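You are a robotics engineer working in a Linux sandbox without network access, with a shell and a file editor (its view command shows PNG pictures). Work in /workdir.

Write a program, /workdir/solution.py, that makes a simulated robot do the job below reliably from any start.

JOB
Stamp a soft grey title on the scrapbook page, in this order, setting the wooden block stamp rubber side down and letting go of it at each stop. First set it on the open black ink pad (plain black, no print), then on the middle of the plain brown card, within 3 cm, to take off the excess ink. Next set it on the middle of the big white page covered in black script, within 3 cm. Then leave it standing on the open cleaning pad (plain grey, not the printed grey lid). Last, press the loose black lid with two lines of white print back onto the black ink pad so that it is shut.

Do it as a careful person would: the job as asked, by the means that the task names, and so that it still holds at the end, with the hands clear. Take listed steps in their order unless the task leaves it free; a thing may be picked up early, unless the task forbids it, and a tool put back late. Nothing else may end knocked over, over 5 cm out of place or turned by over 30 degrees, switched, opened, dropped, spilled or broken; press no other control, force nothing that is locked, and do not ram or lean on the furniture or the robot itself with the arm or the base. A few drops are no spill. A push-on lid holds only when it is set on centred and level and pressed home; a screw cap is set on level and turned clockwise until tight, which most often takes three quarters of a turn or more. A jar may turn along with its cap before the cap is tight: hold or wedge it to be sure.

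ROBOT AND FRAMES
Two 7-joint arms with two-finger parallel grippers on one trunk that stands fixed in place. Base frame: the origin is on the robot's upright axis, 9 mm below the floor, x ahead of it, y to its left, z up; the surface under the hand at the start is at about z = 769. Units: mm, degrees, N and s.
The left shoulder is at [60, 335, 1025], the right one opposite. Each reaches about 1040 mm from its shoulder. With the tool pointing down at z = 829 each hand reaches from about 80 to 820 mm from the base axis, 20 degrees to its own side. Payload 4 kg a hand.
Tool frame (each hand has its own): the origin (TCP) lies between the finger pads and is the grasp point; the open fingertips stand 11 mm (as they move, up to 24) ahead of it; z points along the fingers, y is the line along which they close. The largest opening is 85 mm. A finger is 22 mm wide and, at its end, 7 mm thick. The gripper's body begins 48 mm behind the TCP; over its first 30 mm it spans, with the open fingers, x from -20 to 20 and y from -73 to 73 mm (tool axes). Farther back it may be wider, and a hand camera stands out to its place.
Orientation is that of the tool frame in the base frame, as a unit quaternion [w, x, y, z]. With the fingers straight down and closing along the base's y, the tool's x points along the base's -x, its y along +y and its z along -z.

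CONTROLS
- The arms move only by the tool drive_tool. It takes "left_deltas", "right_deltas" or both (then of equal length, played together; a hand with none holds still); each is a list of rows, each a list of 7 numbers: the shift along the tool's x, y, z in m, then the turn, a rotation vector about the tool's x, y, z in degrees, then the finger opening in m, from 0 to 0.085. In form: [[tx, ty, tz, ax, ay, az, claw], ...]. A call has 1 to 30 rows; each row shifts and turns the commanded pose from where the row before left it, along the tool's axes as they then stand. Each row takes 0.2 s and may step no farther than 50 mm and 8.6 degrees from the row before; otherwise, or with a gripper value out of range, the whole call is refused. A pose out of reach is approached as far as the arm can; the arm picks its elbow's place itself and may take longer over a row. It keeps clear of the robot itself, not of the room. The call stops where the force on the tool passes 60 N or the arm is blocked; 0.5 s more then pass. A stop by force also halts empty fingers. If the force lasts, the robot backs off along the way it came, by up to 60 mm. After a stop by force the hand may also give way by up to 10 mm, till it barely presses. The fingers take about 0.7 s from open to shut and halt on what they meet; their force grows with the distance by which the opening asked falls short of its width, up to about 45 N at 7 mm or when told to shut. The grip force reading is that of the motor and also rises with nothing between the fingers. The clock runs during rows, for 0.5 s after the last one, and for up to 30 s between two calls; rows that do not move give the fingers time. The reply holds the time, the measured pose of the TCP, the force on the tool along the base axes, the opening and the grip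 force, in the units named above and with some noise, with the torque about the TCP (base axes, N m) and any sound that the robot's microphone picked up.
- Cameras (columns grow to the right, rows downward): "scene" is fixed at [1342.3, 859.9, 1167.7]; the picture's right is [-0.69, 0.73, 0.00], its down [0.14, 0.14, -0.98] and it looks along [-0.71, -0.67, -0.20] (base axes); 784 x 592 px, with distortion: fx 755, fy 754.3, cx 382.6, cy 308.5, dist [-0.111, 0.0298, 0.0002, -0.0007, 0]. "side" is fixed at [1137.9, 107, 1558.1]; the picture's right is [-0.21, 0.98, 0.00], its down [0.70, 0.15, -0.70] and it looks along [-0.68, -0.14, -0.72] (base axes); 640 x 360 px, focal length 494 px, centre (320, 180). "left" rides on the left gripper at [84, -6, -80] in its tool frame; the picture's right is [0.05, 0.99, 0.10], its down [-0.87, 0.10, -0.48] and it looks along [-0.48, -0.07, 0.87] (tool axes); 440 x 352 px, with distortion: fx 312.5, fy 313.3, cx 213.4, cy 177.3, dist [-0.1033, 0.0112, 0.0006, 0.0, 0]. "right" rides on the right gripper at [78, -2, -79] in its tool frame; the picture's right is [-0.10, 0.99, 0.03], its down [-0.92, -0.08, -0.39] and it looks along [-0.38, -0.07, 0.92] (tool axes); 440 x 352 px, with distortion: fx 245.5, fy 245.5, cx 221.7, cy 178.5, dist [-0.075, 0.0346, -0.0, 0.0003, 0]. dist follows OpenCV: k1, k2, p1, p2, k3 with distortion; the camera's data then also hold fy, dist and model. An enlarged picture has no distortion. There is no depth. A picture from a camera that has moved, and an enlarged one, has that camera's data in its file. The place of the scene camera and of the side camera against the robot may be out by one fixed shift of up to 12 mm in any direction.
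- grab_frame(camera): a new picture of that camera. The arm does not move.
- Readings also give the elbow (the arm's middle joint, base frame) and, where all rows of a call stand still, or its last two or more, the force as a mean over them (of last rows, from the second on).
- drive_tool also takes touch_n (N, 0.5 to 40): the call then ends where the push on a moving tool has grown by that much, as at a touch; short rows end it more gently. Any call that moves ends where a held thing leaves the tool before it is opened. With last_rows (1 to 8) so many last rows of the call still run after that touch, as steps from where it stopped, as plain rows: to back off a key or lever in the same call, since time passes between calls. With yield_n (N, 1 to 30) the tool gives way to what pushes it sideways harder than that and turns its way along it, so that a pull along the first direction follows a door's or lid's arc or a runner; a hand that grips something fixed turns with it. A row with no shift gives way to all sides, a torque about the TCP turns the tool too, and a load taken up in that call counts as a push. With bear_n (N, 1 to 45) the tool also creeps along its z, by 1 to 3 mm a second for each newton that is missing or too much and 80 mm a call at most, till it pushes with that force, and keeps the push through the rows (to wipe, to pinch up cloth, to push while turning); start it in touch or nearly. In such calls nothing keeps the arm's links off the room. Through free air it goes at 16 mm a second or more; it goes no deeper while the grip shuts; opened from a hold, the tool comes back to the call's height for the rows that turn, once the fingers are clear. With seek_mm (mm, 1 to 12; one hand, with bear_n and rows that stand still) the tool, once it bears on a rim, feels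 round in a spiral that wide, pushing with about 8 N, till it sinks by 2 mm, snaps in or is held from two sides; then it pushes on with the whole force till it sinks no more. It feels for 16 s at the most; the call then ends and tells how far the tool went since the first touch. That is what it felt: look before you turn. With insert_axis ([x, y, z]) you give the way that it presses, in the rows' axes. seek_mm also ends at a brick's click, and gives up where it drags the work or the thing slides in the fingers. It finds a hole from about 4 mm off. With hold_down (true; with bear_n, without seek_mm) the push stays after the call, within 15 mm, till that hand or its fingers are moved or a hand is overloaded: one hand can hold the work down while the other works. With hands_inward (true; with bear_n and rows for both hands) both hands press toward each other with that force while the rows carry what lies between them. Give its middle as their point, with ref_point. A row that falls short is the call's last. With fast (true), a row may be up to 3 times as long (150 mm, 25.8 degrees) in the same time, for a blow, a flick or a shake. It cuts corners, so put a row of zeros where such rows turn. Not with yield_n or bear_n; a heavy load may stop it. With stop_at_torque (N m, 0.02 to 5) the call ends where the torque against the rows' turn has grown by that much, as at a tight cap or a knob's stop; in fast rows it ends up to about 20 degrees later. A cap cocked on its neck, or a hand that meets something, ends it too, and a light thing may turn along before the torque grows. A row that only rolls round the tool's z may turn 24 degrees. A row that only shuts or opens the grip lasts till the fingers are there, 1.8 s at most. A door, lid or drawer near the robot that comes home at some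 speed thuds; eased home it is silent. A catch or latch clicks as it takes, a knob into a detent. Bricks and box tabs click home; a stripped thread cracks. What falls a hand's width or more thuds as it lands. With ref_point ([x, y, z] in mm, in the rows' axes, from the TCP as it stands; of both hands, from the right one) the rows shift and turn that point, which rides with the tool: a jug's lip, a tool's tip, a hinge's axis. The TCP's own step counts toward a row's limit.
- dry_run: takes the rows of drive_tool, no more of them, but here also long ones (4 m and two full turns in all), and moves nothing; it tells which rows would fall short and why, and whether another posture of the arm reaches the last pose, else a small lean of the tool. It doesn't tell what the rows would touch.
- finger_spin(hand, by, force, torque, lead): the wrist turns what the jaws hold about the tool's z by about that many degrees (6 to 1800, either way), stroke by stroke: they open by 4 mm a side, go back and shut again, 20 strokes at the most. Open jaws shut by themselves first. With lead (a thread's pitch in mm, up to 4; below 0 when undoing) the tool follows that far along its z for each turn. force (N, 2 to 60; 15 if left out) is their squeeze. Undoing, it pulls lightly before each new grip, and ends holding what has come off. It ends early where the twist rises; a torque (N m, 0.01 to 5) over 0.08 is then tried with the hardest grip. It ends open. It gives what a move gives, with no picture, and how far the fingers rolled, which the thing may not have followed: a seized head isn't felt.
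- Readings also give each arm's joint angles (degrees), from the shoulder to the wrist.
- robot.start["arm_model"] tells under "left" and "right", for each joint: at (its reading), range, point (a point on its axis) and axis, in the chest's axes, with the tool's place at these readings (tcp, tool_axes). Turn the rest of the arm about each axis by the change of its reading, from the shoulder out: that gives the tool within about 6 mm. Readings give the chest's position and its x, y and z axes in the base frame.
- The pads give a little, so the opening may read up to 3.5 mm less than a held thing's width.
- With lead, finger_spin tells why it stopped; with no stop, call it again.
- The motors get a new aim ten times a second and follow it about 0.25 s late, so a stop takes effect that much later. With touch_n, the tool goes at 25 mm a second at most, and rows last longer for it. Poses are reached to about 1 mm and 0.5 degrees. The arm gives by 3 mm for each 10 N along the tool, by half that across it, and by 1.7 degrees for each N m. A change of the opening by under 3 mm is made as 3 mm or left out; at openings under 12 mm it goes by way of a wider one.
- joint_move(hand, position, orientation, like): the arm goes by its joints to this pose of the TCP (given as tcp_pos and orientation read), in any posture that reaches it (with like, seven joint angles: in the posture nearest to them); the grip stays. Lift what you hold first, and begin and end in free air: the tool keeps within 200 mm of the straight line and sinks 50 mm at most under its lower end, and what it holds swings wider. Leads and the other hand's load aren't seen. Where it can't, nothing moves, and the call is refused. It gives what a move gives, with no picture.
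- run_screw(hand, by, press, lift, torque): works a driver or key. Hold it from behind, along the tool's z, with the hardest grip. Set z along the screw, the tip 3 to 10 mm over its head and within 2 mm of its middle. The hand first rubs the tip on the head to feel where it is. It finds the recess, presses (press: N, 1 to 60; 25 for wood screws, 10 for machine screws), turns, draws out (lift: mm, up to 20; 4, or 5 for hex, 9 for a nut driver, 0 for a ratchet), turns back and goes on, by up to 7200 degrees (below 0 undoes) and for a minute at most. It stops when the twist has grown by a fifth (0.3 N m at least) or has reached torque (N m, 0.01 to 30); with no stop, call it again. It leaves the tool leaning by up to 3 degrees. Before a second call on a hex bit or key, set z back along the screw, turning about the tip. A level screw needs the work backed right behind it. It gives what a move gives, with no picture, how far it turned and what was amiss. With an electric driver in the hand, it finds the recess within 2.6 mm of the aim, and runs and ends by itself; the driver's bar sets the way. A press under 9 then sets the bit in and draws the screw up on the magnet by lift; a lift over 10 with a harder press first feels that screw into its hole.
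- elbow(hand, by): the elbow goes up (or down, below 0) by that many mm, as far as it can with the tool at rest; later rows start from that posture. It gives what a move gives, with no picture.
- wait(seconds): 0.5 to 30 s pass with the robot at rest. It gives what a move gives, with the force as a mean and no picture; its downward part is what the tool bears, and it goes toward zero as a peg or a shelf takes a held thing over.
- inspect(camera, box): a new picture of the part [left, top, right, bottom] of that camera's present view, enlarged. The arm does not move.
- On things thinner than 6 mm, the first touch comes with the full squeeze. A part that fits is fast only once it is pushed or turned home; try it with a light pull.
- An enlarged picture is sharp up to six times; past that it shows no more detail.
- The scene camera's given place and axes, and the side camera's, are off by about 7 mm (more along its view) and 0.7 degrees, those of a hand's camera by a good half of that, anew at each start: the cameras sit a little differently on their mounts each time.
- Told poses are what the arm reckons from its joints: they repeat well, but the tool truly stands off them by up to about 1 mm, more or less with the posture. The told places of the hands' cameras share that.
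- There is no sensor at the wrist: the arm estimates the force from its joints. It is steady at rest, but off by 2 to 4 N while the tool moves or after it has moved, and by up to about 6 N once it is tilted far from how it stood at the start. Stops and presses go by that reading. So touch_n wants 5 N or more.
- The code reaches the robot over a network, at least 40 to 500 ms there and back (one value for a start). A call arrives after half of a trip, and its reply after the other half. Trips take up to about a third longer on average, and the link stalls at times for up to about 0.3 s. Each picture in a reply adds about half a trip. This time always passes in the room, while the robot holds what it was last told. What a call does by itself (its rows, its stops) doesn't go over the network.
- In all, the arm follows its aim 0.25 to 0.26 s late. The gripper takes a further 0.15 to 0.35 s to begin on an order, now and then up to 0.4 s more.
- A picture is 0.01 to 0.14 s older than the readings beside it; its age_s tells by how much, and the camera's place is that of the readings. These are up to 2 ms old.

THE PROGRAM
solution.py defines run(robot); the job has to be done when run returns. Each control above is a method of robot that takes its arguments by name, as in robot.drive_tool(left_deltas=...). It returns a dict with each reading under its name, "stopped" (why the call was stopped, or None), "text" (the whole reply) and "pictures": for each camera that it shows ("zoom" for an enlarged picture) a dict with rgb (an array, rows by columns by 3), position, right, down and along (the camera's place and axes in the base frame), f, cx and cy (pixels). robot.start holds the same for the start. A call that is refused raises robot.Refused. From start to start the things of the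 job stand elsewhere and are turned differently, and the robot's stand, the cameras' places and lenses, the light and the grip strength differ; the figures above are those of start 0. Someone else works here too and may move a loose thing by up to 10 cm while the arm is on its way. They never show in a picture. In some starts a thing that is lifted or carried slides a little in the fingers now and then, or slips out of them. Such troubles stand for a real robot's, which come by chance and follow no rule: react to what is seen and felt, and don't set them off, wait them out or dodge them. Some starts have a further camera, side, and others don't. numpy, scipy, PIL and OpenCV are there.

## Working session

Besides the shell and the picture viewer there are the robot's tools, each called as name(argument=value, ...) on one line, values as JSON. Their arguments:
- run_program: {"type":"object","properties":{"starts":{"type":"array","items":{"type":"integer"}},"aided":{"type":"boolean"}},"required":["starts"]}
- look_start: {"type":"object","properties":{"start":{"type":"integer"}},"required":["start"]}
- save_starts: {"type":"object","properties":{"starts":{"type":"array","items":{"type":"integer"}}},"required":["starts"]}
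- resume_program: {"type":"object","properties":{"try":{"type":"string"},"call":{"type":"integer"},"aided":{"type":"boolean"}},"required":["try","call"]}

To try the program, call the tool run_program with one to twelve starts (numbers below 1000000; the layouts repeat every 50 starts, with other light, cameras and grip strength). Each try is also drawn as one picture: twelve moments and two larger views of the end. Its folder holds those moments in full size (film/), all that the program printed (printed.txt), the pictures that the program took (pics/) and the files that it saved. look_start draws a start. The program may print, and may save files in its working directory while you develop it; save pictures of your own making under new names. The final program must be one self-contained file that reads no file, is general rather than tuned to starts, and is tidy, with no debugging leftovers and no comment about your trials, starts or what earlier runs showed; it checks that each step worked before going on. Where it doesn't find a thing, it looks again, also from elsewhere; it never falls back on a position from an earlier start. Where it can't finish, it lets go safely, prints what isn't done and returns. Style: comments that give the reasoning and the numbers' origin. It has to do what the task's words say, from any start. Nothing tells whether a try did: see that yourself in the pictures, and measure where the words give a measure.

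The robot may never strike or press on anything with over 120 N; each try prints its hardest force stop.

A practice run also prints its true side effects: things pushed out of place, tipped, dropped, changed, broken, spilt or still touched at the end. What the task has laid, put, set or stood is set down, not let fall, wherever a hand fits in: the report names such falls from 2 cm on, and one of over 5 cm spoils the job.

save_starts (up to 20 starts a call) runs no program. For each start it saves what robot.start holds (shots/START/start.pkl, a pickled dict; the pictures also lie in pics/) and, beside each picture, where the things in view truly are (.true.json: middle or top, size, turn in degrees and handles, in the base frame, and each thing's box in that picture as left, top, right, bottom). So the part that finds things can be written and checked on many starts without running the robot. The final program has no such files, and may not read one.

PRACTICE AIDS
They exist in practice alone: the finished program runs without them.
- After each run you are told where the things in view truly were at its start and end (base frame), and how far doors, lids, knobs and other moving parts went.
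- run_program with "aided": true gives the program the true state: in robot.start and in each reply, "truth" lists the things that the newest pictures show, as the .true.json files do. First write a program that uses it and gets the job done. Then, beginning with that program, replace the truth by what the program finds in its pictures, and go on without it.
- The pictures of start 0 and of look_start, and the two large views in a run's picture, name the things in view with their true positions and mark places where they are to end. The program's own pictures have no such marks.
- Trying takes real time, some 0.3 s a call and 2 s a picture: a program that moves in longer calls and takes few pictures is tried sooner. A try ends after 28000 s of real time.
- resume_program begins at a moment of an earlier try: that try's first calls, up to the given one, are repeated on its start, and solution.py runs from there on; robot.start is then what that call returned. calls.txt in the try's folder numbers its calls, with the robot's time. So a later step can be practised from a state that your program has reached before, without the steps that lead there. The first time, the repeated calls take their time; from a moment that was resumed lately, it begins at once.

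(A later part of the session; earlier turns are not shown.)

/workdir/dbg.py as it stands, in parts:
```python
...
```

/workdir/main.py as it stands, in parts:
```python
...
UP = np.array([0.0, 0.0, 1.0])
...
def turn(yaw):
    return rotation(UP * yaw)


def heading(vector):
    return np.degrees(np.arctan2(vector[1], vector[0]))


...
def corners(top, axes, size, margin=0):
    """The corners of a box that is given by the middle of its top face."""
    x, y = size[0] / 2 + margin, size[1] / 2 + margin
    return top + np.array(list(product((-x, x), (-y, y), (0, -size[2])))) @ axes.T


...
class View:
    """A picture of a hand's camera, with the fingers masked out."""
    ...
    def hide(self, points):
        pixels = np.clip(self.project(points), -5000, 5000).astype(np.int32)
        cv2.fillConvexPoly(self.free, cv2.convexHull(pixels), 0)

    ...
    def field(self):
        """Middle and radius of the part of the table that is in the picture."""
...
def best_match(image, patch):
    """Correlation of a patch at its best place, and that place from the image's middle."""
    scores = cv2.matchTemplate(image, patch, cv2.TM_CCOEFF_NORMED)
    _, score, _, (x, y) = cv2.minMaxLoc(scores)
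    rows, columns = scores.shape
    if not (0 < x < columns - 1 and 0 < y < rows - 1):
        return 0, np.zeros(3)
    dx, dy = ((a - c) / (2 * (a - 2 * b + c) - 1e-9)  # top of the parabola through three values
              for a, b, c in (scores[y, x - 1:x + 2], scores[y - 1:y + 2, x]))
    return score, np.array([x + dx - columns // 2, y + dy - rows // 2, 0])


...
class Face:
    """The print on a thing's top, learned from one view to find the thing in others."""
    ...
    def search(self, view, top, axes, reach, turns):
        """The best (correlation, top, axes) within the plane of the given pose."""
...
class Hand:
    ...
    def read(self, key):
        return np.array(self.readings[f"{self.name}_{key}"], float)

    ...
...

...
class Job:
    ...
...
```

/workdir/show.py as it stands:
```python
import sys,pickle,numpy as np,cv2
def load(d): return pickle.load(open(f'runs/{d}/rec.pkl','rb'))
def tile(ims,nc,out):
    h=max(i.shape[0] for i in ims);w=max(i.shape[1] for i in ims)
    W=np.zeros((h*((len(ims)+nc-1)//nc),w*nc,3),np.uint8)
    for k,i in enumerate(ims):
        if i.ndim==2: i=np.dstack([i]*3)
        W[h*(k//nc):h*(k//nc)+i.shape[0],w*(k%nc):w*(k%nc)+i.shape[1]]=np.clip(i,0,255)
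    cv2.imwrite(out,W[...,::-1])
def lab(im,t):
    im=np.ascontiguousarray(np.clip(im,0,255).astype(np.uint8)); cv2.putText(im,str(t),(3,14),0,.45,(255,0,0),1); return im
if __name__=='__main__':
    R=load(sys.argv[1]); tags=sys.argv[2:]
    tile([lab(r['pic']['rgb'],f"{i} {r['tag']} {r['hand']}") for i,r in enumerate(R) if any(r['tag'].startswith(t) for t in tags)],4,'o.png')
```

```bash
        # With the elbow up, the triangle of the links gives the forearm's slope. A tool in line
        # with the forearm is singular: the wrist flips there, and runs into its limits later.
        cosine = (self.FORE ** 2 + reach ** 2 - self.UPPER ** 2) / (2 * self.FORE * reach)
        slope = np.arccos(np.clip(cosine, -1, 1)) - np.arcsin(wrist[..., 2] / reach)
        swing = y - np.arctan2(wrist[..., 1], wrist[..., 0])
        bend = np.degrees(np.arccos(np.cos(slope) * np.sin(t) * np.cos(swing)
                                    + np.sin(slope) * np.cos(t)))
        cost = ((np.maximum(reach - 680, 0) / 15) ** 2 + (np.maximum(340 - reach, 0) / 30) ** 2
                + (np.maximum(22 - bend, 0) / 9) ** 2 + (twist / 70) ** 4)
        # The elbow's range of 2 to 145 degrees spans 243 to 734 mm; keep inside that.
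        return np.where((reach > 275) & (reach < 726) & (twist < 110), cost, np.inf)

    def drive(self, rows, **guard):
        """Play rows; gives why they were stopped, or None."""
        for first in range(0, len(rows), 30):
            reply = self.robot.drive_tool(**{f"{self.name}_deltas": rows[first:first + 30]}, **guard)
            self.readings.update(reply)
            self.heard += str(reply.get("heard") or "")
            if self.holds and self.width < self.holds - 5:  # the pads give by 3.5 mm at most
                self.holds = None
                raise Retry("it slipped out of the fingers")
            if reply["stopped"]:
                return reply["stopped"]
        return None

    def rows(self, tcp, axes, step, ease):
        """Rows along a straight line. The heading turns by way of the front, and at first over
        the inner side: that is where the last joint has its range."""
        start = wrap(tool_yaw(self.axes) + 20 * self.side) - 20 * self.side
        swing = tool_yaw(axes) - start
        rest = rotation_vector((turn(swing) @ self.axes).T @ axes)
        # Eased rows peak at 1.5 times their mean, and a row may turn by 8.6 degrees.
        count = int(max(np.linalg.norm(tcp - self.tcp) / step,
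                        (abs(swing) + np.linalg.norm(rest)) / 5.5)) + 1
        rows, place, frame = [], self.tcp, self.axes
        for t in np.arange(1, count + 1) / count:
            t = t * t * (3 - 2 * t) if ease else t
            new_place = self.tcp + (tcp - self.tcp) * t
            new_frame = turn(swing * t) @ self.axes @ rotation(rest * t)
            rows.append(np.r_[frame.T @ (new_place - place) / 1000,
                              rotation_vector(frame.T @ new_frame), self.opening / 1000].tolist())
            place, frame = new_place, new_frame
        return rows

    def still(self, count):
        return [[0.0] * 6 + [float(self.opening) / 1000]] * count

    def go(self, tcp, axes=None, step=30, within=3.0):
        """Move through free air, correcting until it is that near. True if it got there."""
        axes = self.axes if axes is None else axes
        for _ in range(4):
            stopped = self.drive(self.rows(tcp, axes, step, True) + self.still(2))
            if stopped and "left the tool" not in stopped:
                raise Retry(f"the {self.name} arm was stopped on its way")
            if np.linalg.norm(tcp - self.tcp) < within:
                break
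        return np.linalg.norm(tcp - self.tcp) < 3 and tilt(self.axes.T @ axes) < 2

    def reach(self, tcp, axes, **how):
        if not self.go(tcp, axes, **how):
            raise Retry(f"the {self.name} arm doesn't reach the place")

    def lower(self, z, step=1.2):
        """Go down to a height, or until something is touched. True if it was."""
        tcp = np.r_[self.tcp[:2], z]
        return bool(self.drive(self.rows(tcp, self.axes, step, False), touch_n=TOUCH))

    def rise(self, height):
        if self.tcp[2] < self.table + height - 5:
            self.go(np.r_[self.tcp[:2], self.table + height], step=15)

    def open(self, width):
        self.opening = min(width, OPEN)
        self.drive(self.still(3))

    def viewpoint(self, point, height, axes):
        """The TCP at that height from which the camera looks straight at the point."""
        eye, gaze = axes @ self.eye, axes @ self.gaze
        return point - eye - gaze * (point[2] - self.table - height - eye[2]) / gaze[2]

    def aim(self, point, height, twist=0, lean=25):
        """Point the camera at a point from the easy pose nearest to the one wished for.
        The camera is tilted by about 25 degrees, so with that lean it looks straight down."""
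        options = []
        for share, angle in product(np.linspace(0, 1, 8), range(-10, 71, 5)):
            yaw = heading(point - self.shoulder) + twist * share
            axes = tool_axes(yaw, angle)
            tcp = self.viewpoint(point, height, axes)
            wish = ((angle - lean) / 15) ** 2 + (twist * (1 - share) / 25) ** 2
            options.append((wish + 2 * self.strain(tcp, yaw, angle), tcp, axes))
        cost, tcp, axes = min(options, key=lambda option: option[0])
        if np.isfinite(cost):
            self.rise(height)
            self.go(tcp, axes)

    def look(self):
        return View(self, self.robot.grab_frame(camera=self.name)["pictures"][self.name])

    def zoom(self, view, points):
        """An enlarged picture of the part of the present view that holds these points."""
        whole = np.array(view.grey.shape[::-1])
        pixels = np.clip(view.project(points), 0, whole)
        size = whole * np.clip((np.ptp(pixels, axis=0) / whole).max(), 1 / 6, 1)  # sharp up to 6 times
        corner = np.clip((pixels.min(0) + pixels.max(0) - size) / 2, 0, whole - size)
        box = [int(round(value)) for value in (*corner, *(corner + size))]
        return View(self, self.robot.inspect(camera=self.name, box=box)["pictures"]["zoom"])

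    def rest(self):
        """Go high and to its own side, out of the other arm's way, and untwist the arm there."""
        place, axes = np.array([500, 540 * self.side, TABLE_ABOUT + SURVEY]), tool_axes(0, 15)
        if np.linalg.norm(self.tcp - place) > 10:
            self.rise(WIDE)
            self.go(place, axes)
        if self.posture is None:
            self.posture = self.read("joint angles").tolist()
        elif self.twisted():
            try:
                self.readings.update(self.robot.joint_move(
                    hand=self.name, position=self.tcp.tolist(),
                    orientation=self.read("orientation").tolist(), like=self.posture))
            except self.robot.Refused:
                pass  # it still works as it is, with less room to turn

    def twisted(self):
        """Whether a rolling joint has used up more than half of its 175 degrees."""
        return abs(self.read("joint angles")[2::2]).max() > 100


# ---------------------------------------------------------------- the job

# quarter: the hand's heading less the thing's, in quarter turns; an odd one grips its length.
Plan = namedtuple("Plan", "cost hand quarter lean")


class Job:
    def __init__(self, robot):
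        self.robot = robot
        readings = dict(robot.start)
        self.hands = [Hand(robot, name, readings) for name in ("left", "right")]
        # Craft sizes: 3 x 2 inch pads, a 4 x 3 inch card, a 12 inch page. Against white, black
        # shows about a fifth as bright (log -1.6) and grey felt half (-0.6); wood and kraft
        # paper have 1.5 times as much red as blue (0.4 to 0.5). The glossy lid varies the most.
        self.stamp = Thing("stamp", (44, 24, 26), (-0.15, 0.38, -0.15), (0.3, 0.17, 0.18), 0.22, 1, -0.2)
        self.pad = Thing("ink pad", (74, 50, 12), (-1.6, 0, 0), (0.6, 0.27, 0.2), 0.45, 0, 0.14)
        self.lid = Thing("black lid", (79, 55, 8), (-1.5, 0, 0), (0.7, 0.27, 0.2), 0.42, 2, 0.3)
        self.card = Thing("brown card", (102, 76, 0), (-0.45, 0.48, -0.1), (0.35, 0.18, 0.18), 0.3, 0, 0.08)
        self.cleaner = Thing("cleaning pad", (73, 49, 12), (-0.6, -0.1, 0), (0.3, 0.18, 0.18), 0.3, 0, 0.06)
        self.page = Thing("page", (305, 305, 0), least=0.7)
        self.blocks = [self.card, self.cleaner, self.lid, self.pad, self.stamp]
        self.map = None
        self.leads = {}  # for each thing, the places where the last survey may have seen it

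    # ------------------------------------------------------------ finding things

    def use(self, hand):
        """Clear the other arm away; only one works over the table at a time."""
        for other in self.hands:
            if other is not hand or hand.twisted():
                other.rest()
        return hand

    def nearest_hand(self, point):
        """The hand with the shorter way: its reach counts, and a little where it now is."""
        return self.use(min(self.hands, key=lambda hand: apart(hand.shoulder, point)
                            + 0.3 * apart(hand.tcp, point)))

    def survey(self, shift):
        views = []
        for hand in self.hands:
            self.use(hand).rise(WIDE)
            for x, y, lean in ((500, 470, 25), (500, 150, 25), (760, 150, 36), (760, 470, 36)):
                hand.go(np.array([x + shift, y * hand.side + shift, hand.table + SURVEY]),
                        tool_axes(0, lean))
                views.append(hand.look())
        return views

    def note_leads(self, views):
        places = {thing: [] for thing in self.blocks}
        for view in views:
            for thing, found in spot(view, self.blocks).items():
                # From this far, glare or blur may hide the print, so it only ranks the places.
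                places[thing] += [(score * (1 if print_fits(view, thing, top, axes) else 0.6), top)
                                  for score, top, axes in found]
        self.leads = {thing: [top for _, top in distinct(places[thing], thing)[:3]]
                      for thing in self.blocks}

    def calibrate(self, hand, survey):
        """Look at the script from many sides. Turns show the camera's offset, leans tell it
        from the table's height, and the far-apart survey views show its roll."""
        self.use(hand)
        toward = (hand.shoulder - self.page.top) * [1, 1, 0]
        distance = np.linalg.norm(toward)
        point = self.page.top + toward / distance * np.clip(distance - 560, -60, 90)  # easy reach
        views = []
        for height, twist, lean in ((200, 0, 25), (CLOSE, -70, 5), (CLOSE, -60, 45), (CLOSE, 0, -10),
                                    (CLOSE, 60, 45), (CLOSE, 70, 5), (CLOSE, 0, 15)):
            hand.aim(point, height, twist, lean)
            views.append(hand.look())
        if fit_mount(hand, views + [view for view in survey if view.hand is hand], point):
            return True
        hand.mount, hand.table = np.zeros(6), TABLE_ABOUT
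        return False

    def get_ready(self):
        for hand in self.hands:
            hand.rest()
        for shift in (0, 60, -60):
            views = self.survey(shift)
            if TableMap(views).find(self.page) and all(self.calibrate(hand, views)
                                                       for hand in self.hands):
                break
        else:
            raise GiveUp("the page wasn't seen well enough to calibrate the cameras on it")
        self.map = TableMap(views)
        self.note_leads(views)
        for thing in [self.page] + self.blocks:
            self.search(thing)

    def search_page(self):
        """Measure the page from over its corners, and learn the script in its middle."""
        page = self.page
        for shift in (None, None, 0, 60):
            if shift is not None:
                TableMap(self.survey(shift)).find(page)
            hand, before, views = self.nearest_hand(page.top), page.top, []
            for k in range(4):
                hand.aim(before + page.axes @ turn(90 * k) @ [70, 70, 0], SURVEY)
                views.append(hand.look())
            if TableMap(views).find(page) and apart(page.top, before) < 40:
                page.face = Face(views[-1], page.top, page.axes, (110, 110))
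                return
        raise GiveUp("the page wasn't found")

    def search(self, thing, *places):
        """Find a thing with an empty hand: where it may be, then all over the table."""
        if thing is self.page:
            return self.search_page()
        places = [*places, thing.top] if thing.top is not None else self.leads[thing]
        for shift in (None, 60, -60):
            if shift is not None:
                self.note_leads(self.survey(shift))
                places = self.leads[thing]
            # Glare and the arm's shadow move with the camera, so look from three sides.
            for place, offset in product(places, ([0, 0, 0], [70, 30, 0], [-70, -30, 0])):
                hand = self.nearest_hand(place)
                hand.aim(place + offset, WIDE)
                if self.see(hand, thing):
                    return None
        raise GiveUp(f"the {thing.name} wasn't found")

    def see(self, hand, thing, cover=None):
        """Look for a thing from where the hand is, and note its pose. cover: what may hide it."""
        def uncovered(view):
            if cover:
                view.hide(corners(cover.top, cover.axes, cover.size, 2))
            return view

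        view = uncovered(hand.look())
        if thing.face:
            return self.follow(view, thing)
        for score, top, axes in spot(view, [thing])[thing][:3]:
            if score < thing.least:
                break
            close = uncovered(hand.zoom(view, corners(top, axes, thing.size, 9)))
            # What stands on it hides a part, and its shadow would pass for print.
            under = cover and apart(cover.top, top) < 30 and apart(thing.top, top) < 30
            in_sight = close.sample(close.grey, grid(top, axes, thing.size, 2))[1].mean()
            if under or (in_sight > 0.8 and print_fits(close, thing, top, axes)):
                thing.top, thing.axes = self.measure(close, thing, top, axes)
                if thing.lines:
                    thing.face = Face(close, thing.top, thing.axes,
                                      np.round(np.multiply(thing.size[:2], 0.84)))  # without its edges
                return True
        return False

    def measure(self, view, thing, top, axes):
        if thing in (self.pad, self.cleaner):
            # The raised felt has a dark seam all round, where no cast shadow can mislead.
            return outline(view, top, axes, (70, 46, 0), -1)
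        return outline(view, top, axes, thing.size, 1 if thing is self.lid else 0)

    def follow(self, view, thing):
        """Find a thing by its learned print."""
        if thing is self.page:  # its words repeat, so only a match close by can be trusted
            score, top, axes = thing.face.search(view, thing.top, thing.axes, 5, np.arange(-9, 10, 1.5))
            if score > 0.4:
                thing.top, thing.axes = np.r_[top[:2], view.hand.table], axes
            return score > 0.4
        middle, radius = view.field()
        score, top, axes = max(
            (thing.face.search(view, middle + UP * (thing.size[2] + under), np.eye(3),
                               min(radius, 260) - 30, range(0, 360, 5))
             for under in (0, self.pad.size[2])), key=lambda fit: fit[0])
        if score < 0.35:
            return False
        close = view.hand.zoom(view, corners(top, axes, thing.size, 5))
        score, top, axes = thing.face.refine(close, top, axes)
        if score > 0.55:
            thing.top, thing.axes = top, axes
        return score > 0.55

    def check(self, hand, thing):
        """Look closely at a thing that the hand has just left."""
        hand.rise(CLOSE)
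        hand.opening = OPEN
        for ahead in (0, 35, -35):
            point = thing.top + turn(tool_yaw(hand.axes)) @ [ahead, 0, 0]
            hand.go(hand.viewpoint(point, CLOSE, hand.axes))
            if self.see(hand, thing):
                return
        raise Retry(f"the {thing.name} isn't where it was left")

    # ------------------------------------------------------------ choosing a grip

    def effort(self, hand, point, yaw, lean):
        """Strain of working at a point, more where a leaning hand lies low over clutter."""
        back = -np.stack([np.cos(np.radians(yaw)), np.sin(np.radians(yaw)), 0 * yaw], -1)
        slope = np.radians(max(lean, 1))
        low = (90 + 45 / np.sin(slope)) * np.tan(slope)  # so far back it is under a mug's height
        clutter = sum(self.map.clutter_at(point + back * way) for way in np.arange(80, low, 30))
        return hand.strain(point + UP * 25, yaw, lean) + 1.5 * clutter

    def way_to_set(self, hand, thing, target, quarter, lean):
        """The cost and the hand's heading of the best way to set the thing on the target."""
        angles = np.arange(0, 360, 180 if thing is self.lid else 10)
        yaws = wrap(target.yaw + angles + 90 * quarter)
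        costs = (self.effort(hand, target.top, yaws, lean)
                 + ((yaws - wrap(thing.yaw + 90 * quarter)) / 150) ** 2)
        if target.size[2]:  # lengthwise, the stamp has the most felt around it
            costs += np.minimum((wrap(angles, 180) / 30) ** 2, 4)
        return costs.min(), yaws[costs.argmin()]

    def plan(self, thing, target, failed):
        """Hand, grip and lean that do for both ends: the lean stays, to keep the thing level."""
        plans = []
        for hand, quarter, lean in product(self.hands, range(4), range(4, 63, 3)):
            cost = self.effort(hand, thing.top, wrap(thing.yaw + 90 * quarter), lean)
            if np.isfinite(cost):
                cost += self.way_to_set(hand, thing, target, quarter, lean)[0]
                # The stamp sits best by its long sides; the lid, crosswise, hides the least.
                cost += 1.5 * (quarter % 2 == (thing is self.stamp))
                cost += ((lean - 20) / 18) ** 2 + apart(hand.tcp, thing.top) / 600
                plans.append(Plan(cost + 2 * failed[hand, quarter], hand, quarter, lean))
        plans = [plan for plan in plans if np.isfinite(plan.cost)]
        if not plans:
            raise GiveUp(f"no arm reaches both the {thing.name} and the {target.name}")
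        return min(plans, key=lambda plan: plan.cost)

    # ------------------------------------------------------------ moving things

    def approach(self, thing, target, failed):
        """Bring a hand over the thing and look; plan anew if it no longer lies as it did."""
        for _ in range(4):
            plan = self.plan(thing, target, failed)
            hand, top, yaw = self.use(plan.hand), thing.top, thing.yaw
            axes = tool_axes(yaw + 90 * plan.quarter, plan.lean)
            hand.rise(CLOSE)
            hand.go(hand.viewpoint(top, CLOSE, axes), axes)
            self.check(hand, thing)
            if apart(thing.top, top) < 20 and abs(wrap(thing.yaw - yaw)) < 8:
                return plan
        raise Retry(f"the {thing.name} doesn't stay in one place")

    def take(self, thing, plan):
        """Grip the thing where it lies."""
        hand, width = plan.hand, thing.size[1 - plan.quarter % 2]
        base = thing.axes if tilt(thing.axes) > 5 else turn(thing.yaw)  # less is within the noise
        axes = base @ tool_axes(90 * plan.quarter, plan.lean)
        # The lowest corner of the fingertips goes 6 mm over the stamp's foot, clear of the ink,
        # and 2 mm over the flat lid's; the part of the pads that grips is then at the middle.
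        over = 6 if thing is self.stamp else 2
        corner = axes @ [-10, 0, fingertip(width)]
        pads = axes @ ([0, 0, fingertip(width) - 9] if thing is self.stamp
                       else [-5, 0, fingertip(width) - 3])
        normal = base[:, 2]
        tcp = thing.top - pads + normal * (over - thing.size[2] + (pads - corner) @ normal)
        hand.opening = min(width + 22, OPEN)
        hand.go(tcp + UP * (CLOSE - 40), axes)
        hand.reach(tcp + UP * (thing.size[2] + 8), axes, step=15, within=0.7)
        if hand.lower(tcp[2], 3):
            if hand.tcp[2] > tcp[2] + thing.size[2] / 2:
                raise Retry(f"the fingers met something beside the {thing.name}")
            hand.go(hand.tcp + UP * 3)
        # The tips swing forward as they shut. Rising meanwhile keeps them from squeezing the
        # thing down, which would shove light paper out from under it.
        if hand.opening > width + 8:
            hand.open(width + 8)
        hand.opening = width - 8  # 7 mm short of the width gives the full grip
        lift = 3 if thing is self.stamp else 0.5
        hand.drive(hand.rows(hand.tcp + UP * lift, axes, lift / 7.5, False), touch_n=30)
        hand.drive(hand.still(2))
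        if abs(hand.width - width) > 4:
            raise Retry(f"the fingers missed the {thing.name}")
        hand.holds = hand.width

    def seat_in_hand(self, hand, thing, seat):
        """The held thing's top and axes in the tool's frame, seen anew: it may have slid."""
        top, axes = hand.tcp + hand.axes @ seat[0], hand.axes @ seat[1]
        view = hand.zoom(hand.look(), corners(top, axes, thing.size, 7))
        _, top, axes = thing.face.search(view, top, axes, 10, (-4, 0, 4))
        score, top, axes = thing.face.refine(view, top, axes)
        if score < 0.45:
            return seat
        if thing is self.lid:  # in the air it has no shadow beside it, so its edges show best
            top, axes = outline(view, top, axes, thing.size, 1, reach=1.5)
        return hand.axes.T @ (top - hand.tcp), hand.axes.T @ axes

    def detour(self, start, end):
        """A point to pass on the way, so that a thing which slipped would land on nothing that
        tips it, nor on the page's middle before its turn."""
        shun = [thing.top for thing in self.blocks + [self.page]
                if min(apart(thing.top, start), apart(thing.top, end)) > 90]
        aside = np.cross(UP, end - start) / max(apart(start, end), 1)

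        def cost(offset):
            via = (start + end) / 2 + aside * offset
            path = np.r_[np.linspace(start, via, 15), np.linspace(via, end, 15)]
            return abs(offset) / 5 + sum(max(80 - apart(path, point).min(), 0) for point in shun)

        offset = min(range(-100, 101, 20), key=cost)
        return [(start + end) / 2 + aside * offset] if offset else []

    def carry(self, thing, target, plan, seat):
        """Carry the thing low up to the target and see that anew. Gives the heading to set it by."""
        hand = plan.hand
        # Its foot passes 28 mm over the table: over the shut pads' 15 mm, yet a short way to fall.
        # The lid goes over the stamp on its pad too, where that stands near the way.
        way = np.linspace(thing.top, target.top, 20)
        foot = 48 if thing is self.lid and apart(way, self.stamp.top).min() < 150 else 28
        height = foot + thing.size[2] - (hand.axes @ seat[0])[2]
        hand.rise(height)
        # It may have been moved by 10 cm; a picture from here shows about 8 cm to each side.
        offsets = [(0, 0), (-70, 0), (-40, 70), (50, 50), (50, -50), (-40, -70)]
        missed = 0
        for _ in range(len(offsets) + 3):
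            cost, yaw = self.way_to_set(hand, thing, target, plan.quarter, plan.lean)
            if not np.isfinite(cost) or missed == len(offsets):
                break
            axes, before = tool_axes(yaw, plan.lean), (target.top, target.yaw)
            tcp = (self.lookout(hand, thing, target, seat, axes, height)
                   + turn(yaw) @ [*offsets[missed], 0])
            for via in self.detour(hand.tcp, tcp):
                hand.go(via, tool_axes((yaw + tool_yaw(hand.axes)) / 2, plan.lean), step=20)
            hand.go(tcp, axes, step=20)
            thing.top, thing.axes = hand.tcp + hand.axes @ seat[0], hand.axes @ seat[1]
            if not self.see(hand, target, cover=thing):
                missed += 1
            elif missed or apart(target.top, before[0]) > 12 or abs(wrap(target.yaw - before[1], 180)) > 6:
                missed = 0
            else:
                return yaw + wrap(target.yaw - before[1], 180)
        raise Retry(f"the {target.name} isn't where it was")

    @staticmethod
    def lookout(hand, thing, target, seat, axes, height):
        """The TCP from which the camera sees the target just past the held thing."""
        ahead = turn(tool_yaw(axes))[:, 0]
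        eye = axes @ hand.eye
        held = corners(axes @ seat[0], axes @ seat[1], thing.size) - eye
        hidden = (eye + held * (target.size[2] - height - eye[2]) / held[:, 2:]) @ ahead
        depth = min(np.ptp(corners(target.top, target.axes, target.size) @ ahead) / 2, 50)
        return np.r_[(target.top - ahead * (hidden.max() + depth + 8))[:2], hand.table + height]

    def set_down(self, thing, target, plan, seat, yaw):
        """Bring the thing level over the target's middle, and down onto it."""
        hand, level = plan.hand, turn(yaw - 90 * plan.quarter)
        top = target.top + UP * thing.size[2]
        for gap in (12, 5):
            seat = self.seat_in_hand(hand, thing, seat)
            axes = level @ seat[1].T
            tcp = top - axes @ seat[0]
            hand.reach(tcp + UP * gap, axes, step=12, within=0.25 if thing is self.lid else 1)
        thing.top, thing.axes = top, level
        if thing is self.stamp:
            # Let go a hair over it: pressed down in the grip, the stamp would shove the paper.
            if hand.lower(tcp[2] + 1.8):
                hand.go(hand.tcp + UP * 2)
            return
        # Centred, the lid sinks about 4 mm over the felt; else it is felt into place.
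        hand.lower(tcp[2] - 9, 1)
        if hand.tcp[2] > tcp[2] - 2:
            hand.drive(hand.still(3), bear_n=8, seek_mm=3, insert_axis=(-hand.axes[2]).tolist())

    @staticmethod
    def let_go(hand):
        hand.holds = None
        hand.open(hand.width + 22)
        hand.rise(CLOSE)

    def move(self, thing, target, failed):
        """Take the thing, set it on the target, let go and look at it there."""
        plan = self.approach(thing, target, failed)
        hand = plan.hand
        failed[hand, plan.quarter] += 1  # should there be another try, prefer another grip
        self.take(thing, plan)
        source = hand.tcp, hand.axes, thing.top, thing.axes
        seat = hand.axes.T @ (thing.top - hand.tcp), hand.axes.T @ thing.axes
        try:
            self.set_down(thing, target, plan, seat, self.carry(thing, target, plan, seat))
        except Retry:
            if hand.holds:  # put it back, to search with an empty hand
                tcp, axes, thing.top, thing.axes = source
                hand.rise(tcp[2] - hand.table + 25)
                hand.go(np.r_[tcp[:2], hand.tcp[2]], axes, step=20)
                hand.lower(tcp[2], 3)
                self.let_go(hand)
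            raise
        self.let_go(hand)
        self.check(hand, thing)
        return hand

    def free_hands(self):
        """Set down what is still held, open the fingers and lift them clear."""
        for hand in self.hands:
            if hand.holds:
                hand.holds = None
                hand.lower(hand.table, 2)
            if hand.tcp[2] < hand.table + CLOSE - 10:
                self.let_go(hand)
            hand.opening = OPEN

    def persist(self, attempt, thing, target):
        """Try a step until its check passes, finding both things anew after each failure."""
        failed, trouble = Counter(), None
        for _ in range(TRIES):
            try:
                return attempt(target, failed)
            except Retry as retry:
                trouble = str(retry)
            print(f"{thing.name} onto {target.name}: {trouble}; looking again")
            # What slipped lies a little way back from where the hand stopped.
            here = min((hand.tcp for hand in self.hands), key=lambda tcp: tcp[2])
            back = (thing.top - here) * min(1, 60 / max(apart(thing.top, here), 1))
            self.free_hands()
            self.search(thing, here + back)
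            if apart(thing.top, target.top) > 70:  # else the thing hides it
                self.search(target)
        raise GiveUp(trouble)

    # ------------------------------------------------------------ the steps

    def stands_on(self, hand, target):
        """Whether the stamp, just seen, is upright on the target's middle."""
        stamp = self.stamp
        rests = tilt(stamp.axes) < 10 and abs(stamp.top[2] - stamp.size[2] - target.top[2]) < 5
        # On a pad its height shows that the pad is under it; paper has to be seen.
        if not target.size[2] and not self.see(hand, target, cover=stamp):
            hand.aim(target.top, WIDE)
            if not self.see(hand, target, cover=stamp):
                self.search(target)
        # 12 mm keeps the rubber on the felt; 20 mm is safely within the 3 cm asked for.
        return rests and apart(stamp.top, target.top) < (12 if target.size[2] else 20)

    def try_stamp(self, target, failed):
        if not self.stands_on(self.move(self.stamp, target, failed), target):
            raise Retry("it doesn't stand on the middle")

    def try_keep(self, target, failed):
        """At the end the stamp must still stand where it was left."""
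        hand = self.nearest_hand(self.stamp.top)
        hand.aim(self.stamp.top, CLOSE)
        self.check(hand, self.stamp)
        if not self.stands_on(hand, target):
            self.try_stamp(target, failed)

    def lid_gap(self, hand):
        """How far the lid, just seen, is over its shut height, where it overlaps the pad by 5 mm."""
        if tilt(self.lid.axes) > 4 or apart(self.lid.top, self.pad.top) > 15:
            return np.inf
        return abs(self.lid.top[2] - hand.table - (self.pad.size[2] + self.lid.size[2] - 5))

    def press(self, hand):
        """Press the lid's middle with shut fingertips until it snaps."""
        top = self.lid.top
        yaw = heading(top - hand.shoulder)
        lean = min(range(4, 60, 2), key=lambda lean: hand.strain(top + UP * 25, yaw, lean) + lean / 8)
        axes = tool_axes(yaw, lean)
        tcp = top - axes @ [-9, 0, fingertip(0)]  # leaning, the tips touch with their rear corner
        hand.opening = 0
        hand.go(np.r_[tcp[:2], hand.table + CLOSE], axes)
        hand.reach(tcp + UP * 8, axes, step=15, within=1)
        if not hand.lower(tcp[2] - 8, 1):
            raise Retry("the lid wasn't under the fingers")
        # The arm gives, so each 4 mm adds some 5 N; a push fit takes 45 N at most.
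        for _ in range(14):
            pressing = hand.rows(np.r_[tcp[:2], hand.tcp[2] - 4], hand.axes, 1, False)
            if hand.drive(pressing) or "snap" in hand.heard or hand.read("force")[2] > 50:
                break
        hand.rise(CLOSE)

    def try_lid(self, pad, failed):
        hand = self.nearest_hand(pad.top)
        if self.lid_gap(hand) > 3.2:
            hand = self.move(self.lid, pad, failed)
        if self.lid_gap(hand) > 3.2:
            raise Retry("it didn't sink over the felt")
        pad.top = np.r_[self.lid.top[:2], pad.top[2]]
        self.press(hand)
        self.check(hand, self.lid)
        # Unpressed it stands 1.3 mm higher, which is near the camera's limit; the snap is surer.
        if self.lid_gap(hand) > (2 if "snap" in hand.heard else 0.6):
            raise Retry("it didn't go home")

    def run(self):
        steps = [("finding the things", self.get_ready, ())]
        steps += [(f"setting the stamp on the {target.name}", self.persist,
                   (self.try_stamp, self.stamp, target))
                  for target in (self.pad, self.card, self.page, self.cleaner)]
        steps += [("shutting the ink pad", self.persist, (self.try_lid, self.lid, self.pad)),
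                  ("checking that the stamp still stands on the cleaning pad", self.persist,
                   (self.try_keep, self.stamp, self.cleaner))]
        troubles = (GiveUp, Retry, self.robot.Refused)
        for done, (name, step, arguments) in enumerate(steps):
            try:
                step(*arguments)
            except troubles as trouble:
                print(f"Stopped: {trouble}. Not done: {'; '.join(s[0] for s in steps[done:])}.")
                break
            print(f"Done: {name}.")
        for tidy in (self.free_hands, *(hand.rest for hand in self.hands)):
            try:
                tidy()
            except troubles as trouble:
                print(f"A hand may not be clear: {trouble}.")


def run(robot):
    Job(robot).run()
E
cat > dbg.py <<'E'


# ======== test wrapper
import pickle as _pk, time as _tm, builtins as _bi
_LOG=[];_REC=[];_T={};_TAG=['']
_N={'stamp':'road trip stamp','ink pad':'black ink pad','black lid':'black ink pad lid','brown card':'kraft card','page':'script scrapbook page','cleaning pad':'stamp cleaning pad'}
np.set_printoptions(suppress=True,linewidth=200,precision=2)
def _log(*a): _LOG.append(' '.join(str(x) for x in a))
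def print(*a):
    _log('PRINT',*a)
    if not str(a[0]).startswith('Done'): _bi.print(*a)
def _truth(r):
    t=r.get('truth'); t=t['things'] if isinstance(t,dict) else t
    for x in t or []:
        o=_T.get(x['name'])
        if o and 'pennant' not in x['name'] and (np.linalg.norm(np.subtract(o['centre'],x['centre']))>1.8 or abs(o.get('tilt',0)-x.get('tilt',0))>2): _log('      MOVED',x['name'],o['centre'],o.get('yaw'),'->',x['centre'],x.get('yaw'),x.get('tilt'))
        _T[x['name']]=x
def _err(name,top,axes):
    t=_T.get(_N.get(name))
    if not t or top is None: return ''
    c=np.r_[t['centre'][:2],t['top_z'] if 'top_z' in t else t['centre'][2]+t['size'][2]/2]
    return f"ERR {top-c} yaw {wrap(heading(axes[:,0])-t['yaw'],180) if 'yaw' in t else 0:.1f} tilt {tilt(axes):.1f}/{t.get('tilt')}"
class _Robot:
    def __init__(s,r): s.r=r; s.start=r.start; s.Refused=r.Refused; _truth(r.start); s.n=0
    def __getattr__(s,k):
        def f(**kw):
            r=getattr(s.r,k)(**kw); s.n+=1
            if k in('drive_tool','joint_move'):
                h=kw.get('hand') or ('left' if 'left_deltas' in kw else 'right'); A=Rotation.from_quat(np.roll(r[h+'_orientation'],-1)).as_matrix()
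                ex={a:b for a,b in r.items() if not a.startswith(('left_','right_','left joints','right joints','chest','text','pictures','truth','time','stopped'))}
                _log('   ',s.n,r['time'],k[0],h,len(kw.get(h+'_deltas',[])),r[h+'_tcp_pos'],round(tool_yaw(A)),round(np.degrees(np.arctan2(A[2,0],-A[2,2]))),'F',r[h+'_force'],'w',r[h+'_width'],'q',np.round(r[h+'_joint angles']).astype(int),[a for a in kw if 'deltas' not in a] or '',(r['stopped'] or '')[:70],ex or '')
            _truth(r); return r
        return f
_vi=View.__init__
def _v(s,hand,pic):
    _vi(s,hand,pic); p=dict(pic); p['rgb']=cv2.imencode('.png',np.asarray(pic['rgb'],np.uint8))[1]
    _REC.append(dict(tag=_TAG[0],hand=hand.name,pic=p,w=hand.width,p=hand.tcp,R=hand.axes,T={k:_T[k] for k in _N.values() if k in _T},holds=hand.holds,known={t.name:(t.top,t.axes) for t in _JOB[0].blocks+[_JOB[0].page]})); s.id=len(_REC)-1
View.__init__=_v
def _wrap(o,n,fmt,tag=None):
    f=o[n] if isinstance(o,dict) else getattr(o,n)
    def g(*a,**k):
        if tag: _TAG[0]=tag(*a,**k)
        r=f(*a,**k); m=fmt(r,*a,**k)
        if m: _log(n.upper(),m)
        return r
    if isinstance(o,dict): o[n]=g
    else: setattr(o,n,g)
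_G=globals()
_wrap(Job,'see',lambda r,s,h,t,*a,**k:f"{t.name} {r} #{len(_REC)-1} {t.top} {'' if t.top is None else (round(t.yaw,1),round(t.top[2]-h.table,1),round(tilt(t.axes),1))} {_err(t.name,t.top,t.axes)}".replace('np.float64',''),lambda s,h,t,*a,**k:'see '+t.name)
_wrap(Job,'survey',lambda *a:'',lambda *a:'survey')
_wrap(Job,'search_page',lambda r,s:f"{s.page.top} {_err('page',s.page.top,s.page.axes)}",lambda *a:'page')
_wrap(Job,'calibrate',lambda r,s,h,v:f"{h.name} {r} {h.mount} {h.table:.1f} true {_T.get('script scrapbook page',{}).get('top_z')}",lambda *a:'calib')
_wrap(Job,'plan',lambda r,s,t,g,*a,**k:r and f"{t.name}>{g.name} {r.cost:.1f} {r.hand.name} q{r.quarter} lean {r.lean}")
_wrap(Job,'seat_in_hand',lambda r,s,h,t,seat,*a,**k:f"#{len(_REC)-1} {r[0]} d {r[0]-seat[0]} {rotation_vector(r[1]@seat[1].T)} {_err(t.name,h.tcp+h.axes@r[0],h.axes@r[1])}",lambda s,h,t,*a,**k:'held '+t.name)
_wrap(Job,'lid_gap',lambda r,*a:f"{r:.2f}")
_wrap(Face,'search',lambda r,s,v,*a:f"  #{v.id} {r[0]:.2f}")
_wrap(Face,'refine',lambda r,s,v,*a:f"  #{v.id} {r[0]:.2f}")
_wrap(_G,'spot',lambda r,v,ts:len(ts)==1 and f"  #{v.id} {[(round(a,2),b.round().tolist()) for a,b,c in r[ts[0]][:3]]}")
_wrap(_G,'outline',lambda r,v,top,axes,*a,**k:f"  #{v.id} {axes.T@(r[0]-top)} {heading((axes.T@r[1])[:,0]):.2f}")
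_JOB=[]
def run(robot):
    t=_tm.process_time()
    try:
        _JOB[:]=[Job(_Robot(robot))]; _JOB[0].run()
    except Exception:
        import traceback; print(traceback.format_exc())
    _log('CPU',round(_tm.process_time()-t),'pics',len(_REC))
    open('log.txt','w').write('\n'.join(_LOG)+'\n'); _pk.dump((_REC,{h.name:(h.mount,h.table) for h in _JOB[0].hands}),open('rec2.pkl','wb'))
E
echo 'cat main.py dbg.py $1 > solution.py' > mk.sh; sh mk.sh; python3 -c "import solution"; df -h . | tail -1; grep -n "seek_mm" -r runs/010_start13/*.txt | head -3 | cut -c1-300
```

```text
/dev/vda        252G  2.0G   80G   3% /
```

run_program(starts=[1], aided=true)

```text
start 1: the program ran to its end; ended at 281 s after 173 calls; force stops 0; side effects: none; picture: runs/011_start1/film.png
truly, at the start (base frame, mm): road trip stamp middle [585.0, 20.0, 779.0], turned -163.0 degrees; black ink pad middle [729.0, -30.0, 772.0], turned 59.0 degrees; kraft card middle [599.0, -466.0, 766.0], its own corners [[547.0, -430.0, 766.0], [550.0, -506.0, 766.0], [651.0, -502.0, 766.0], [648.0, -426.0, 766.0]], 100% lying open; script scrapbook page middle [670.0, -248.0, 766.0], its own corners [[518.0, -95.0, 766.0], [517.0, -400.0, 766.0], [822.0, -401.0, 766.0], [823.0, -96.0, 766.0]], 100% lying open; stamp cleaning pad middle [808.0, -281.0, 772.0], turned 123.0 degrees; mint card middle [543.0, 155.0, 766.0], its own corners [[491.0, 190.0, 766.0], [494.0, 114.0, 766.0], [596.0, 119.0, 766.0], [592.0, 195.0, 766.0]], 100% lying open; paper burnisher middle [565.0, 69.0, 769.0], turned 2.0 degrees; glue stick cap middle [641.0, 309.0, 845.0], turned -114.0 degrees; ink dauber middle [495.0, 320.0, 794.0], turned -90.0 degrees; glue stick middle [641.0, 309.0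, 806.0], turned -114.0 degrees; pink dotted paper middle [707.0, 172.0, 767.0], its own corners [[623.0, 241.0, 767.0], [638.0, 89.0, 767.0], [790.0, 104.0, 767.0], [775.0, 256.0, 767.0]], 100% lying open; green sprig paper middle [713.0, 180.0, 766.0], its own corners [[636.0, 256.0, 766.0], [637.0, 103.0, 766.0], [790.0, 105.0, 766.0], [788.0, 257.0, 766.0]], 100% lying open; yellow check paper middle [719.0, 188.0, 766.0], its own corners [[649.0, 270.0, 766.0], [637.0, 118.0, 766.0], [789.0, 106.0, 766.0], [801.0, 258.0, 766.0]], 100% lying open; embossing crank middle [723.0, 345.0, 889.0], turned to 0.0 degrees (shut 0.0, open 1440.0); embossing folder's lid middle [611.0, 443.0, 804.0], turned to -0.0 degrees (shut 0.0, open 110.0); embossing folder middle [614.0, 444.0, 799.0], slid to 0.0 (shut 0.0, open 200.0)
truly, at the end (base frame, mm): road trip stamp middle [585.0, 20.0, 779.0], turned -163.0 degrees; black ink pad middle [729.0, -30.0, 772.0], turned 59.0 degrees; kraft card middle [599.0, -466.0, 766.0], its own corners [[547.0, -430.0, 766.0], [550.0, -506.0, 766.0], [651.0, -502.0, 766.0], [648.0, -426.0, 766.0]], 100% lying open; script scrapbook page middle [670.0, -248.0, 766.0], its own corners [[518.0, -95.0, 766.0], [517.0, -400.0, 766.0], [822.0, -401.0, 766.0], [823.0, -96.0, 766.0]], 100% lying open; stamp cleaning pad middle [808.0, -281.0, 772.0], turned 123.0 degrees; embossing folder's lid middle [611.0, 443.0, 804.0], turned to -0.0 degrees (shut 0.0, open 110.0); narrow paper strip middle [544.0, -620.0, 778.0], its own corners [[496.0, -607.0, 777.0], [494.0, -616.0, 777.0], [593.0, -634.0, 779.0], [594.0, -625.0, 779.0]], 100% lying open; floral die cut middle [555.0, -623.0, 780.0], its own corners [[548.0, -601.0, 780.0], [542.0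, -643.0, 780.0], [561.0, -645.0, 780.0], [567.0, -604.0, 780.0]], 100% lying open; sage flowered scrap middle [508.0, -632.0, 777.0], its own corners [[492.0, -615.0, 777.0], [489.0, -647.0, 777.0], [525.0, -650.0, 778.0], [528.0, -618.0, 778.0]], 100% lying open; embossing folder middle [614.0, 444.0, 799.0], slid to 0.0 (shut 0.0, open 200.0); yellow honeycomb tag middle [582.0, -615.0, 779.0], its own corners [[579.0, -598.0, 779.0], [572.0, -631.0, 780.0], [589.0, -633.0, 780.0], [588.0, -599.0, 779.0]], 100% lying open; orange paper strip middle [577.0, -643.0, 780.0], its own corners [[530.0, -634.0, 781.0], [530.0, -645.0, 781.0], [624.0, -651.0, 780.0], [625.0, -641.0, 780.0]], 100% lying open; long white offcut middle [419.0, -561.0, 764.0], its own corners [[411.0, -482.0, 764.0], [419.0, -640.0, 764.0], [428.0, -639.0, 764.0], [420.0, -482.0, 764.0]], 100% lying open; kraft paper strip middle [521.0, -672.0, 780.0], its own corners [[518.0, -634.0, 780.0], [512.0, -709.0, 779.0], [524.0, -710.0, 779.0], [530.0, -635.0, 780.0]], 100% lying open; white square card middle [562.0, -662.0, 779.0], its own corners [[528.0, -620.0, 779.0], [520.0, -696.0, 778.0], [595.0, -704.0, 779.0], [603.0, -628.0, 779.0]], 100% lying open; white paper tab middle [509.0, -679.0, 779.0], its own corners [[494.0, -673.0, 778.0], [494.0, -685.0, 778.0], [524.0, -686.0, 779.0], [524.0, -674.0, 779.0]], 100% lying open
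truly, parts that move: embossing crank turns from 0 (shut) to 1440 (open) degrees: 0 at the start, 0 to 0 on the way, 0 at the end; embossing folder's lid turns from 0 (shut) to 110 (open) degrees: -0 at the start, -0 to -0 on the way, -0 at the end; embossing folder slides from 0 (shut) to 200 (open) mm: 0 at the start, 0 to 0 on the way, 0 at the end; album cover turns from 0 (shut) to 180 (open) degrees: -0 at the start, -0 to -0 on the way, -0 at the end; paper pad's cover turns from 0 (shut) to 180 (open) degrees: -0 at the start, -0 to -0 on the way, -0 at the end
stamp onto ink pad: the stamp isn't where it was left; looking again
Stopped: the stamp wasn't found. Not done: setting the stamp on the ink pad; setting the stamp on the brown card; setting the stamp on the page; setting the stamp on the cleaning pad; shutting the ink pad; checking that the stamp still stands on the cleaning pad.
```

```bash
cd /workdir && grep -v "^    [0-9]" runs/011_start1/log.txt | cut -c1-200 | head -48
cat > rec.py <<'E'
import pickle,numpy as np,cv2,sys,types
import main
from show import tile,lab
np.set_printoptions(suppress=True,linewidth=200,precision=2)
N={'stamp':'road trip stamp','ink pad':'black ink pad','black lid':'black ink pad lid','brown card':'kraft card','page':'script scrapbook page','cleaning pad':'stamp cleaning pad'}
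def load(d):
    R,C=pickle.load(open(f'runs/{d}/rec2.pkl','rb'))
    for i,r in enumerate(R): r['cal']=C[r['hand']]; r['i']=i; r['zoom']='dist' not in r['pic']
    return R
def view(r):
    p=dict(r['pic']); p['rgb']=cv2.imdecode(p['rgb'],1)
    return main.View(types.SimpleNamespace(name=r['hand'],width=r['w'],tcp=r['p'],axes=r['R'],mount=r['cal'][0],table=r['cal'][1]),p)
def job():
    s=pickle.load(open('shots/0/start.pkl','rb')); return main.Job(types.SimpleNamespace(start=s))
def tru(r,k):
    t=r['T'].get(N[k])
    if t is None: return None
    if 'corners' in t:
        c=np.array(t['corners']); e=sorted([c[1]-c[0],c[2]-c[1]],key=lambda a:-np.linalg.norm(a))
        return np.r_[t['centre'][:2],t['top_z']],main.turn(main.heading(e[0]))
    return np.r_[t['centre'][:2],t['centre'][2]+t['size'][2]/2],main.turn(t['yaw'])
if __name__=='__main__':
    R=load(sys.argv[1]); ids=[j for a in sys.argv[2:] for j in (range(int(a.split('-')[0]),int(a.split('-')[-1])+1))]
    tile([lab((lambda v:(v.rgb-8)*np.dstack([1+0*v.free,1+0*v.free,2-v.free]))(view(R[i])),f"{i} {R[i]['tag']}") for i in ids],4,'o.png')
E
```

```text
CALIBRATE left True [ 1.53  2.35 -1.32 -0.15  0.25  0.15] 766.9 true 766.0
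CALIBRATE right True [-1.41 -4.81 -1.59 -0.06 -0.31  0.27] 766.0 true 766.0
SEARCH_PAGE [ 669.19 -248.68  765.98] ERR [-0.81 -0.68 -0.02] yaw 0.0 tilt 0.0/None
SPOT   #26 [(0.55, [600.0, -466.0, 766.0])]
OUTLINE   #27 [ 0.01 -0.1   0.  ] 2.55
SEE brown card True #27 [ 599.74 -465.7   765.98] ((2.6), (0.0), (0.0)) ERR [ 0.74  0.3  -0.02] yaw 0.0 tilt 0.0/None
SPOT   #28 [(0.6, [809.0, -282.0, 778.0]), (0.32, [655.0, -360.0, 778.0]), (0.28, [655.0, -287.0, 778.0])]
OUTLINE   #29 [ 0.19 -0.31  0.  ] -1.55
SEE cleaning pad True #29 [ 809.29 -281.31  777.98] ((123.4), (12.0), (0.0)) ERR [ 1.29 -0.31 -0.02] yaw 0.5 tilt 0.0/0
SPOT   #30 [(0.76, [728.0, -29.0, 774.0]), (0.68, [832.0, -8.0, 774.0])]
OUTLINE   #32 [ 1.  -1.5  0. ] -0.45
SEE black lid True #32 [833.11  -7.46 773.98] ((89.5), (8.0), (0.0)) ERR [ 1.11  0.54 -0.02] yaw -0.5 tilt 0.0/0
SPOT   #33 [(0.8, [730.0, -30.0, 778.0])]
OUTLINE   #34 [ 0.2 -0.   0. ] -1.15
SEE ink pad True #34 [729.95 -29.56 777.98] ((58.8), (12.0), (0.0)) ERR [ 0.95  0.44 -0.02] yaw -0.2 tilt 0.0/0
SPOT   #35 [(0.3, [584.0, 21.0, 792.0])]
OUTLINE   #36 [ 0.43 -0.79  0.  ] 2.30
SEE stamp True #36 [585.11  20.19 791.98] ((17.3), (26.0), (0.0)) ERR [ 0.11  0.19 -0.02] yaw 0.3 tilt 0.0/0
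PRINT Done: finding the things.
PLAN stamp>ink pad 0.2 right q0 lean 19
SEARCH   #37 1.00
SEARCH   #37 1.00
REFINE   #38 0.00
SEE stamp False #38 [585.11  20.19 791.98] ((17.3), (26.0), (0.0)) ERR [ 0.11  0.19 -0.02] yaw 0.3 tilt 0.0/0
SEARCH   #39 1.00
SEARCH   #39 1.00
REFINE   #40 0.00
SEE stamp False #40 [585.11  20.19 791.98] ((17.3), (26.0), (0.0)) ERR [ 0.11  0.19 -0.02] yaw 0.3 tilt 0.0/0
SEARCH   #41 1.00
SEARCH   #41 1.00
REFINE   #42 0.00
SEE stamp False #42 [585.11  20.19 791.98] ((17.3), (26.0), (0.0)) ERR [ 0.11  0.19 -0.02] yaw 0.3 tilt 0.0/0
PRINT stamp onto ink pad: the stamp isn't where it was left; looking again
SEARCH   #43 1.00
SEARCH   #43 1.00
REFINE   #44 0.00
SEE stamp False #44 [585.11  20.19 791.98] ((17.3), (26.0), (0.0)) ERR [ 0.11  0.19 -0.02] yaw 0.3 tilt 0.0/0
SEARCH   #45 1.00
SEARCH   #45 1.00
REFINE   #46 0.00
SEE stamp False #46 [585.11  20.19 791.98] ((17.3), (26.0), (0.0)) ERR [ 0.11  0.19 -0.02] yaw 0.3 tilt 0.0/0
SEARCH   #47 1.00
SEARCH   #47 1.00
REFINE   #48 0.00
SEE stamp False #48 [585.11  20.19 791.98] ((17.3), (26.0), (0.0)) ERR [ 0.11  0.19 -0.02] yaw 0.3 tilt 0.0/0
SEARCH   #49 1.00
SEARCH   #49 1.00
REFINE   #50 0.00
```

```bash
cd /workdir && cat > ed.py <<'E'
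def ed(*pairs,f='main.py'):
    s=open(f).read()
    for a,b in zip(pairs[::2],pairs[1::2]):
        assert s.count(a)==1,(s.count(a),a)
        s=s.replace(a,b)
    open(f,'w').write(s)
def between(a,b,new,f='main.py'):
    s=open(f).read(); assert s.count(a)==1,(s.count(a),a); i=s.index(a); j=s.index(b,i+1)
    open(f,'w').write(s[:i]+new+s[j:])
E
python3 - <<'E'
from ed import *
ed('''    scores = cv2.matchTemplate(image, patch, cv2.TM_CCOEFF_NORMED)
    _, score, _, (x, y) = cv2.minMaxLoc(scores)
    rows, columns = scores.shape
''','''    scores = cv2.matchTemplate(image, patch, cv2.TM_CCORR)
    rows, columns = scores.shape
    own = np.square(patch).sum() + 1e-6
    energy = cv2.sqrBoxFilter(image, -1, patch.shape[::-1], anchor=(0, 0), normalize=False)
    scores /= np.sqrt(own * np.maximum(energy[:rows, :columns], own / 5))  # blank matches nothing
    _, score, _, (x, y) = cv2.minMaxLoc(scores)
''')
E
cat > t_follow.py <<'E'
from rec import *
from main import *
import time
R=load('011_start1'); J=job(); t=J.stamp; t.top,t.axes=R[37]['known']['stamp']
F=Face(view(R[36]),t.top,t.axes,np.round(np.multiply(t.size[:2],.84)))
for r in R[37:52]:
    if r['zoom']: continue
    v=view(r); m,rad=v.field(); t0=time.time()
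    for u in (0,12):
        s,P,A=F.search(v,m+UP*(26+u),np.eye(3),min(rad,260)-30,range(0,360,5)); print(r['i'],round(s,2),P-t.top,round(rad),end='  ')
    v.hide(corners(t.top,t.axes,t.size,5)); print('without',F.search(v,m+UP*(26+u),np.eye(3),min(rad,260)-30,range(0,360,5))[0],time.time()-t0)
E
python3 t_follow.py; sh mk.sh
```

```text
37 0.93 [0.53 0.12 0.  ] 256  37 0.86 [ 2.25  0.06 12.  ] 256  without 0.713306725025177 1.0141336917877197
39 0.92 [ 0.27 -0.46  0.  ] 256  39 0.88 [ 4.11  0.06 12.  ] 256  without 0.7026141881942749 0.9739465713500977
41 0.92 [ 0.46 -0.17  0.  ] 257  41 0.86 [ 0.25 -0.51 12.  ] 257  without 0.7042773962020874 1.0446498394012451
43 0.9 [ 0.28 -0.23  0.  ] 353  43 0.87 [ 0.77 -0.4  12.  ] 353  without 0.7433512806892395 0.9399640560150146
45 0.91 [0.27 0.29 0.  ] 353  45 0.87 [ 3.54  0.7  12.  ] 353  without 0.7218387722969055 0.9277095794677734
47 0.9 [ 0.36 -0.17  0.  ] 353  47 0.87 [-1.81 -1.48 12.  ] 353  without 0.6991528272628784 0.9714977741241455
49 0.91 [0.22 0.18 0.  ] 352  49 0.88 [ 0.89 -0.22 12.  ] 352  without 0.7583737969398499 0.9278762340545654
51 0.92 [0.27 0.01 0.  ] 353  51 0.89 [ 3.6   0.68 12.  ] 353  without 0.7243999242782593 0.9445395469665527
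```

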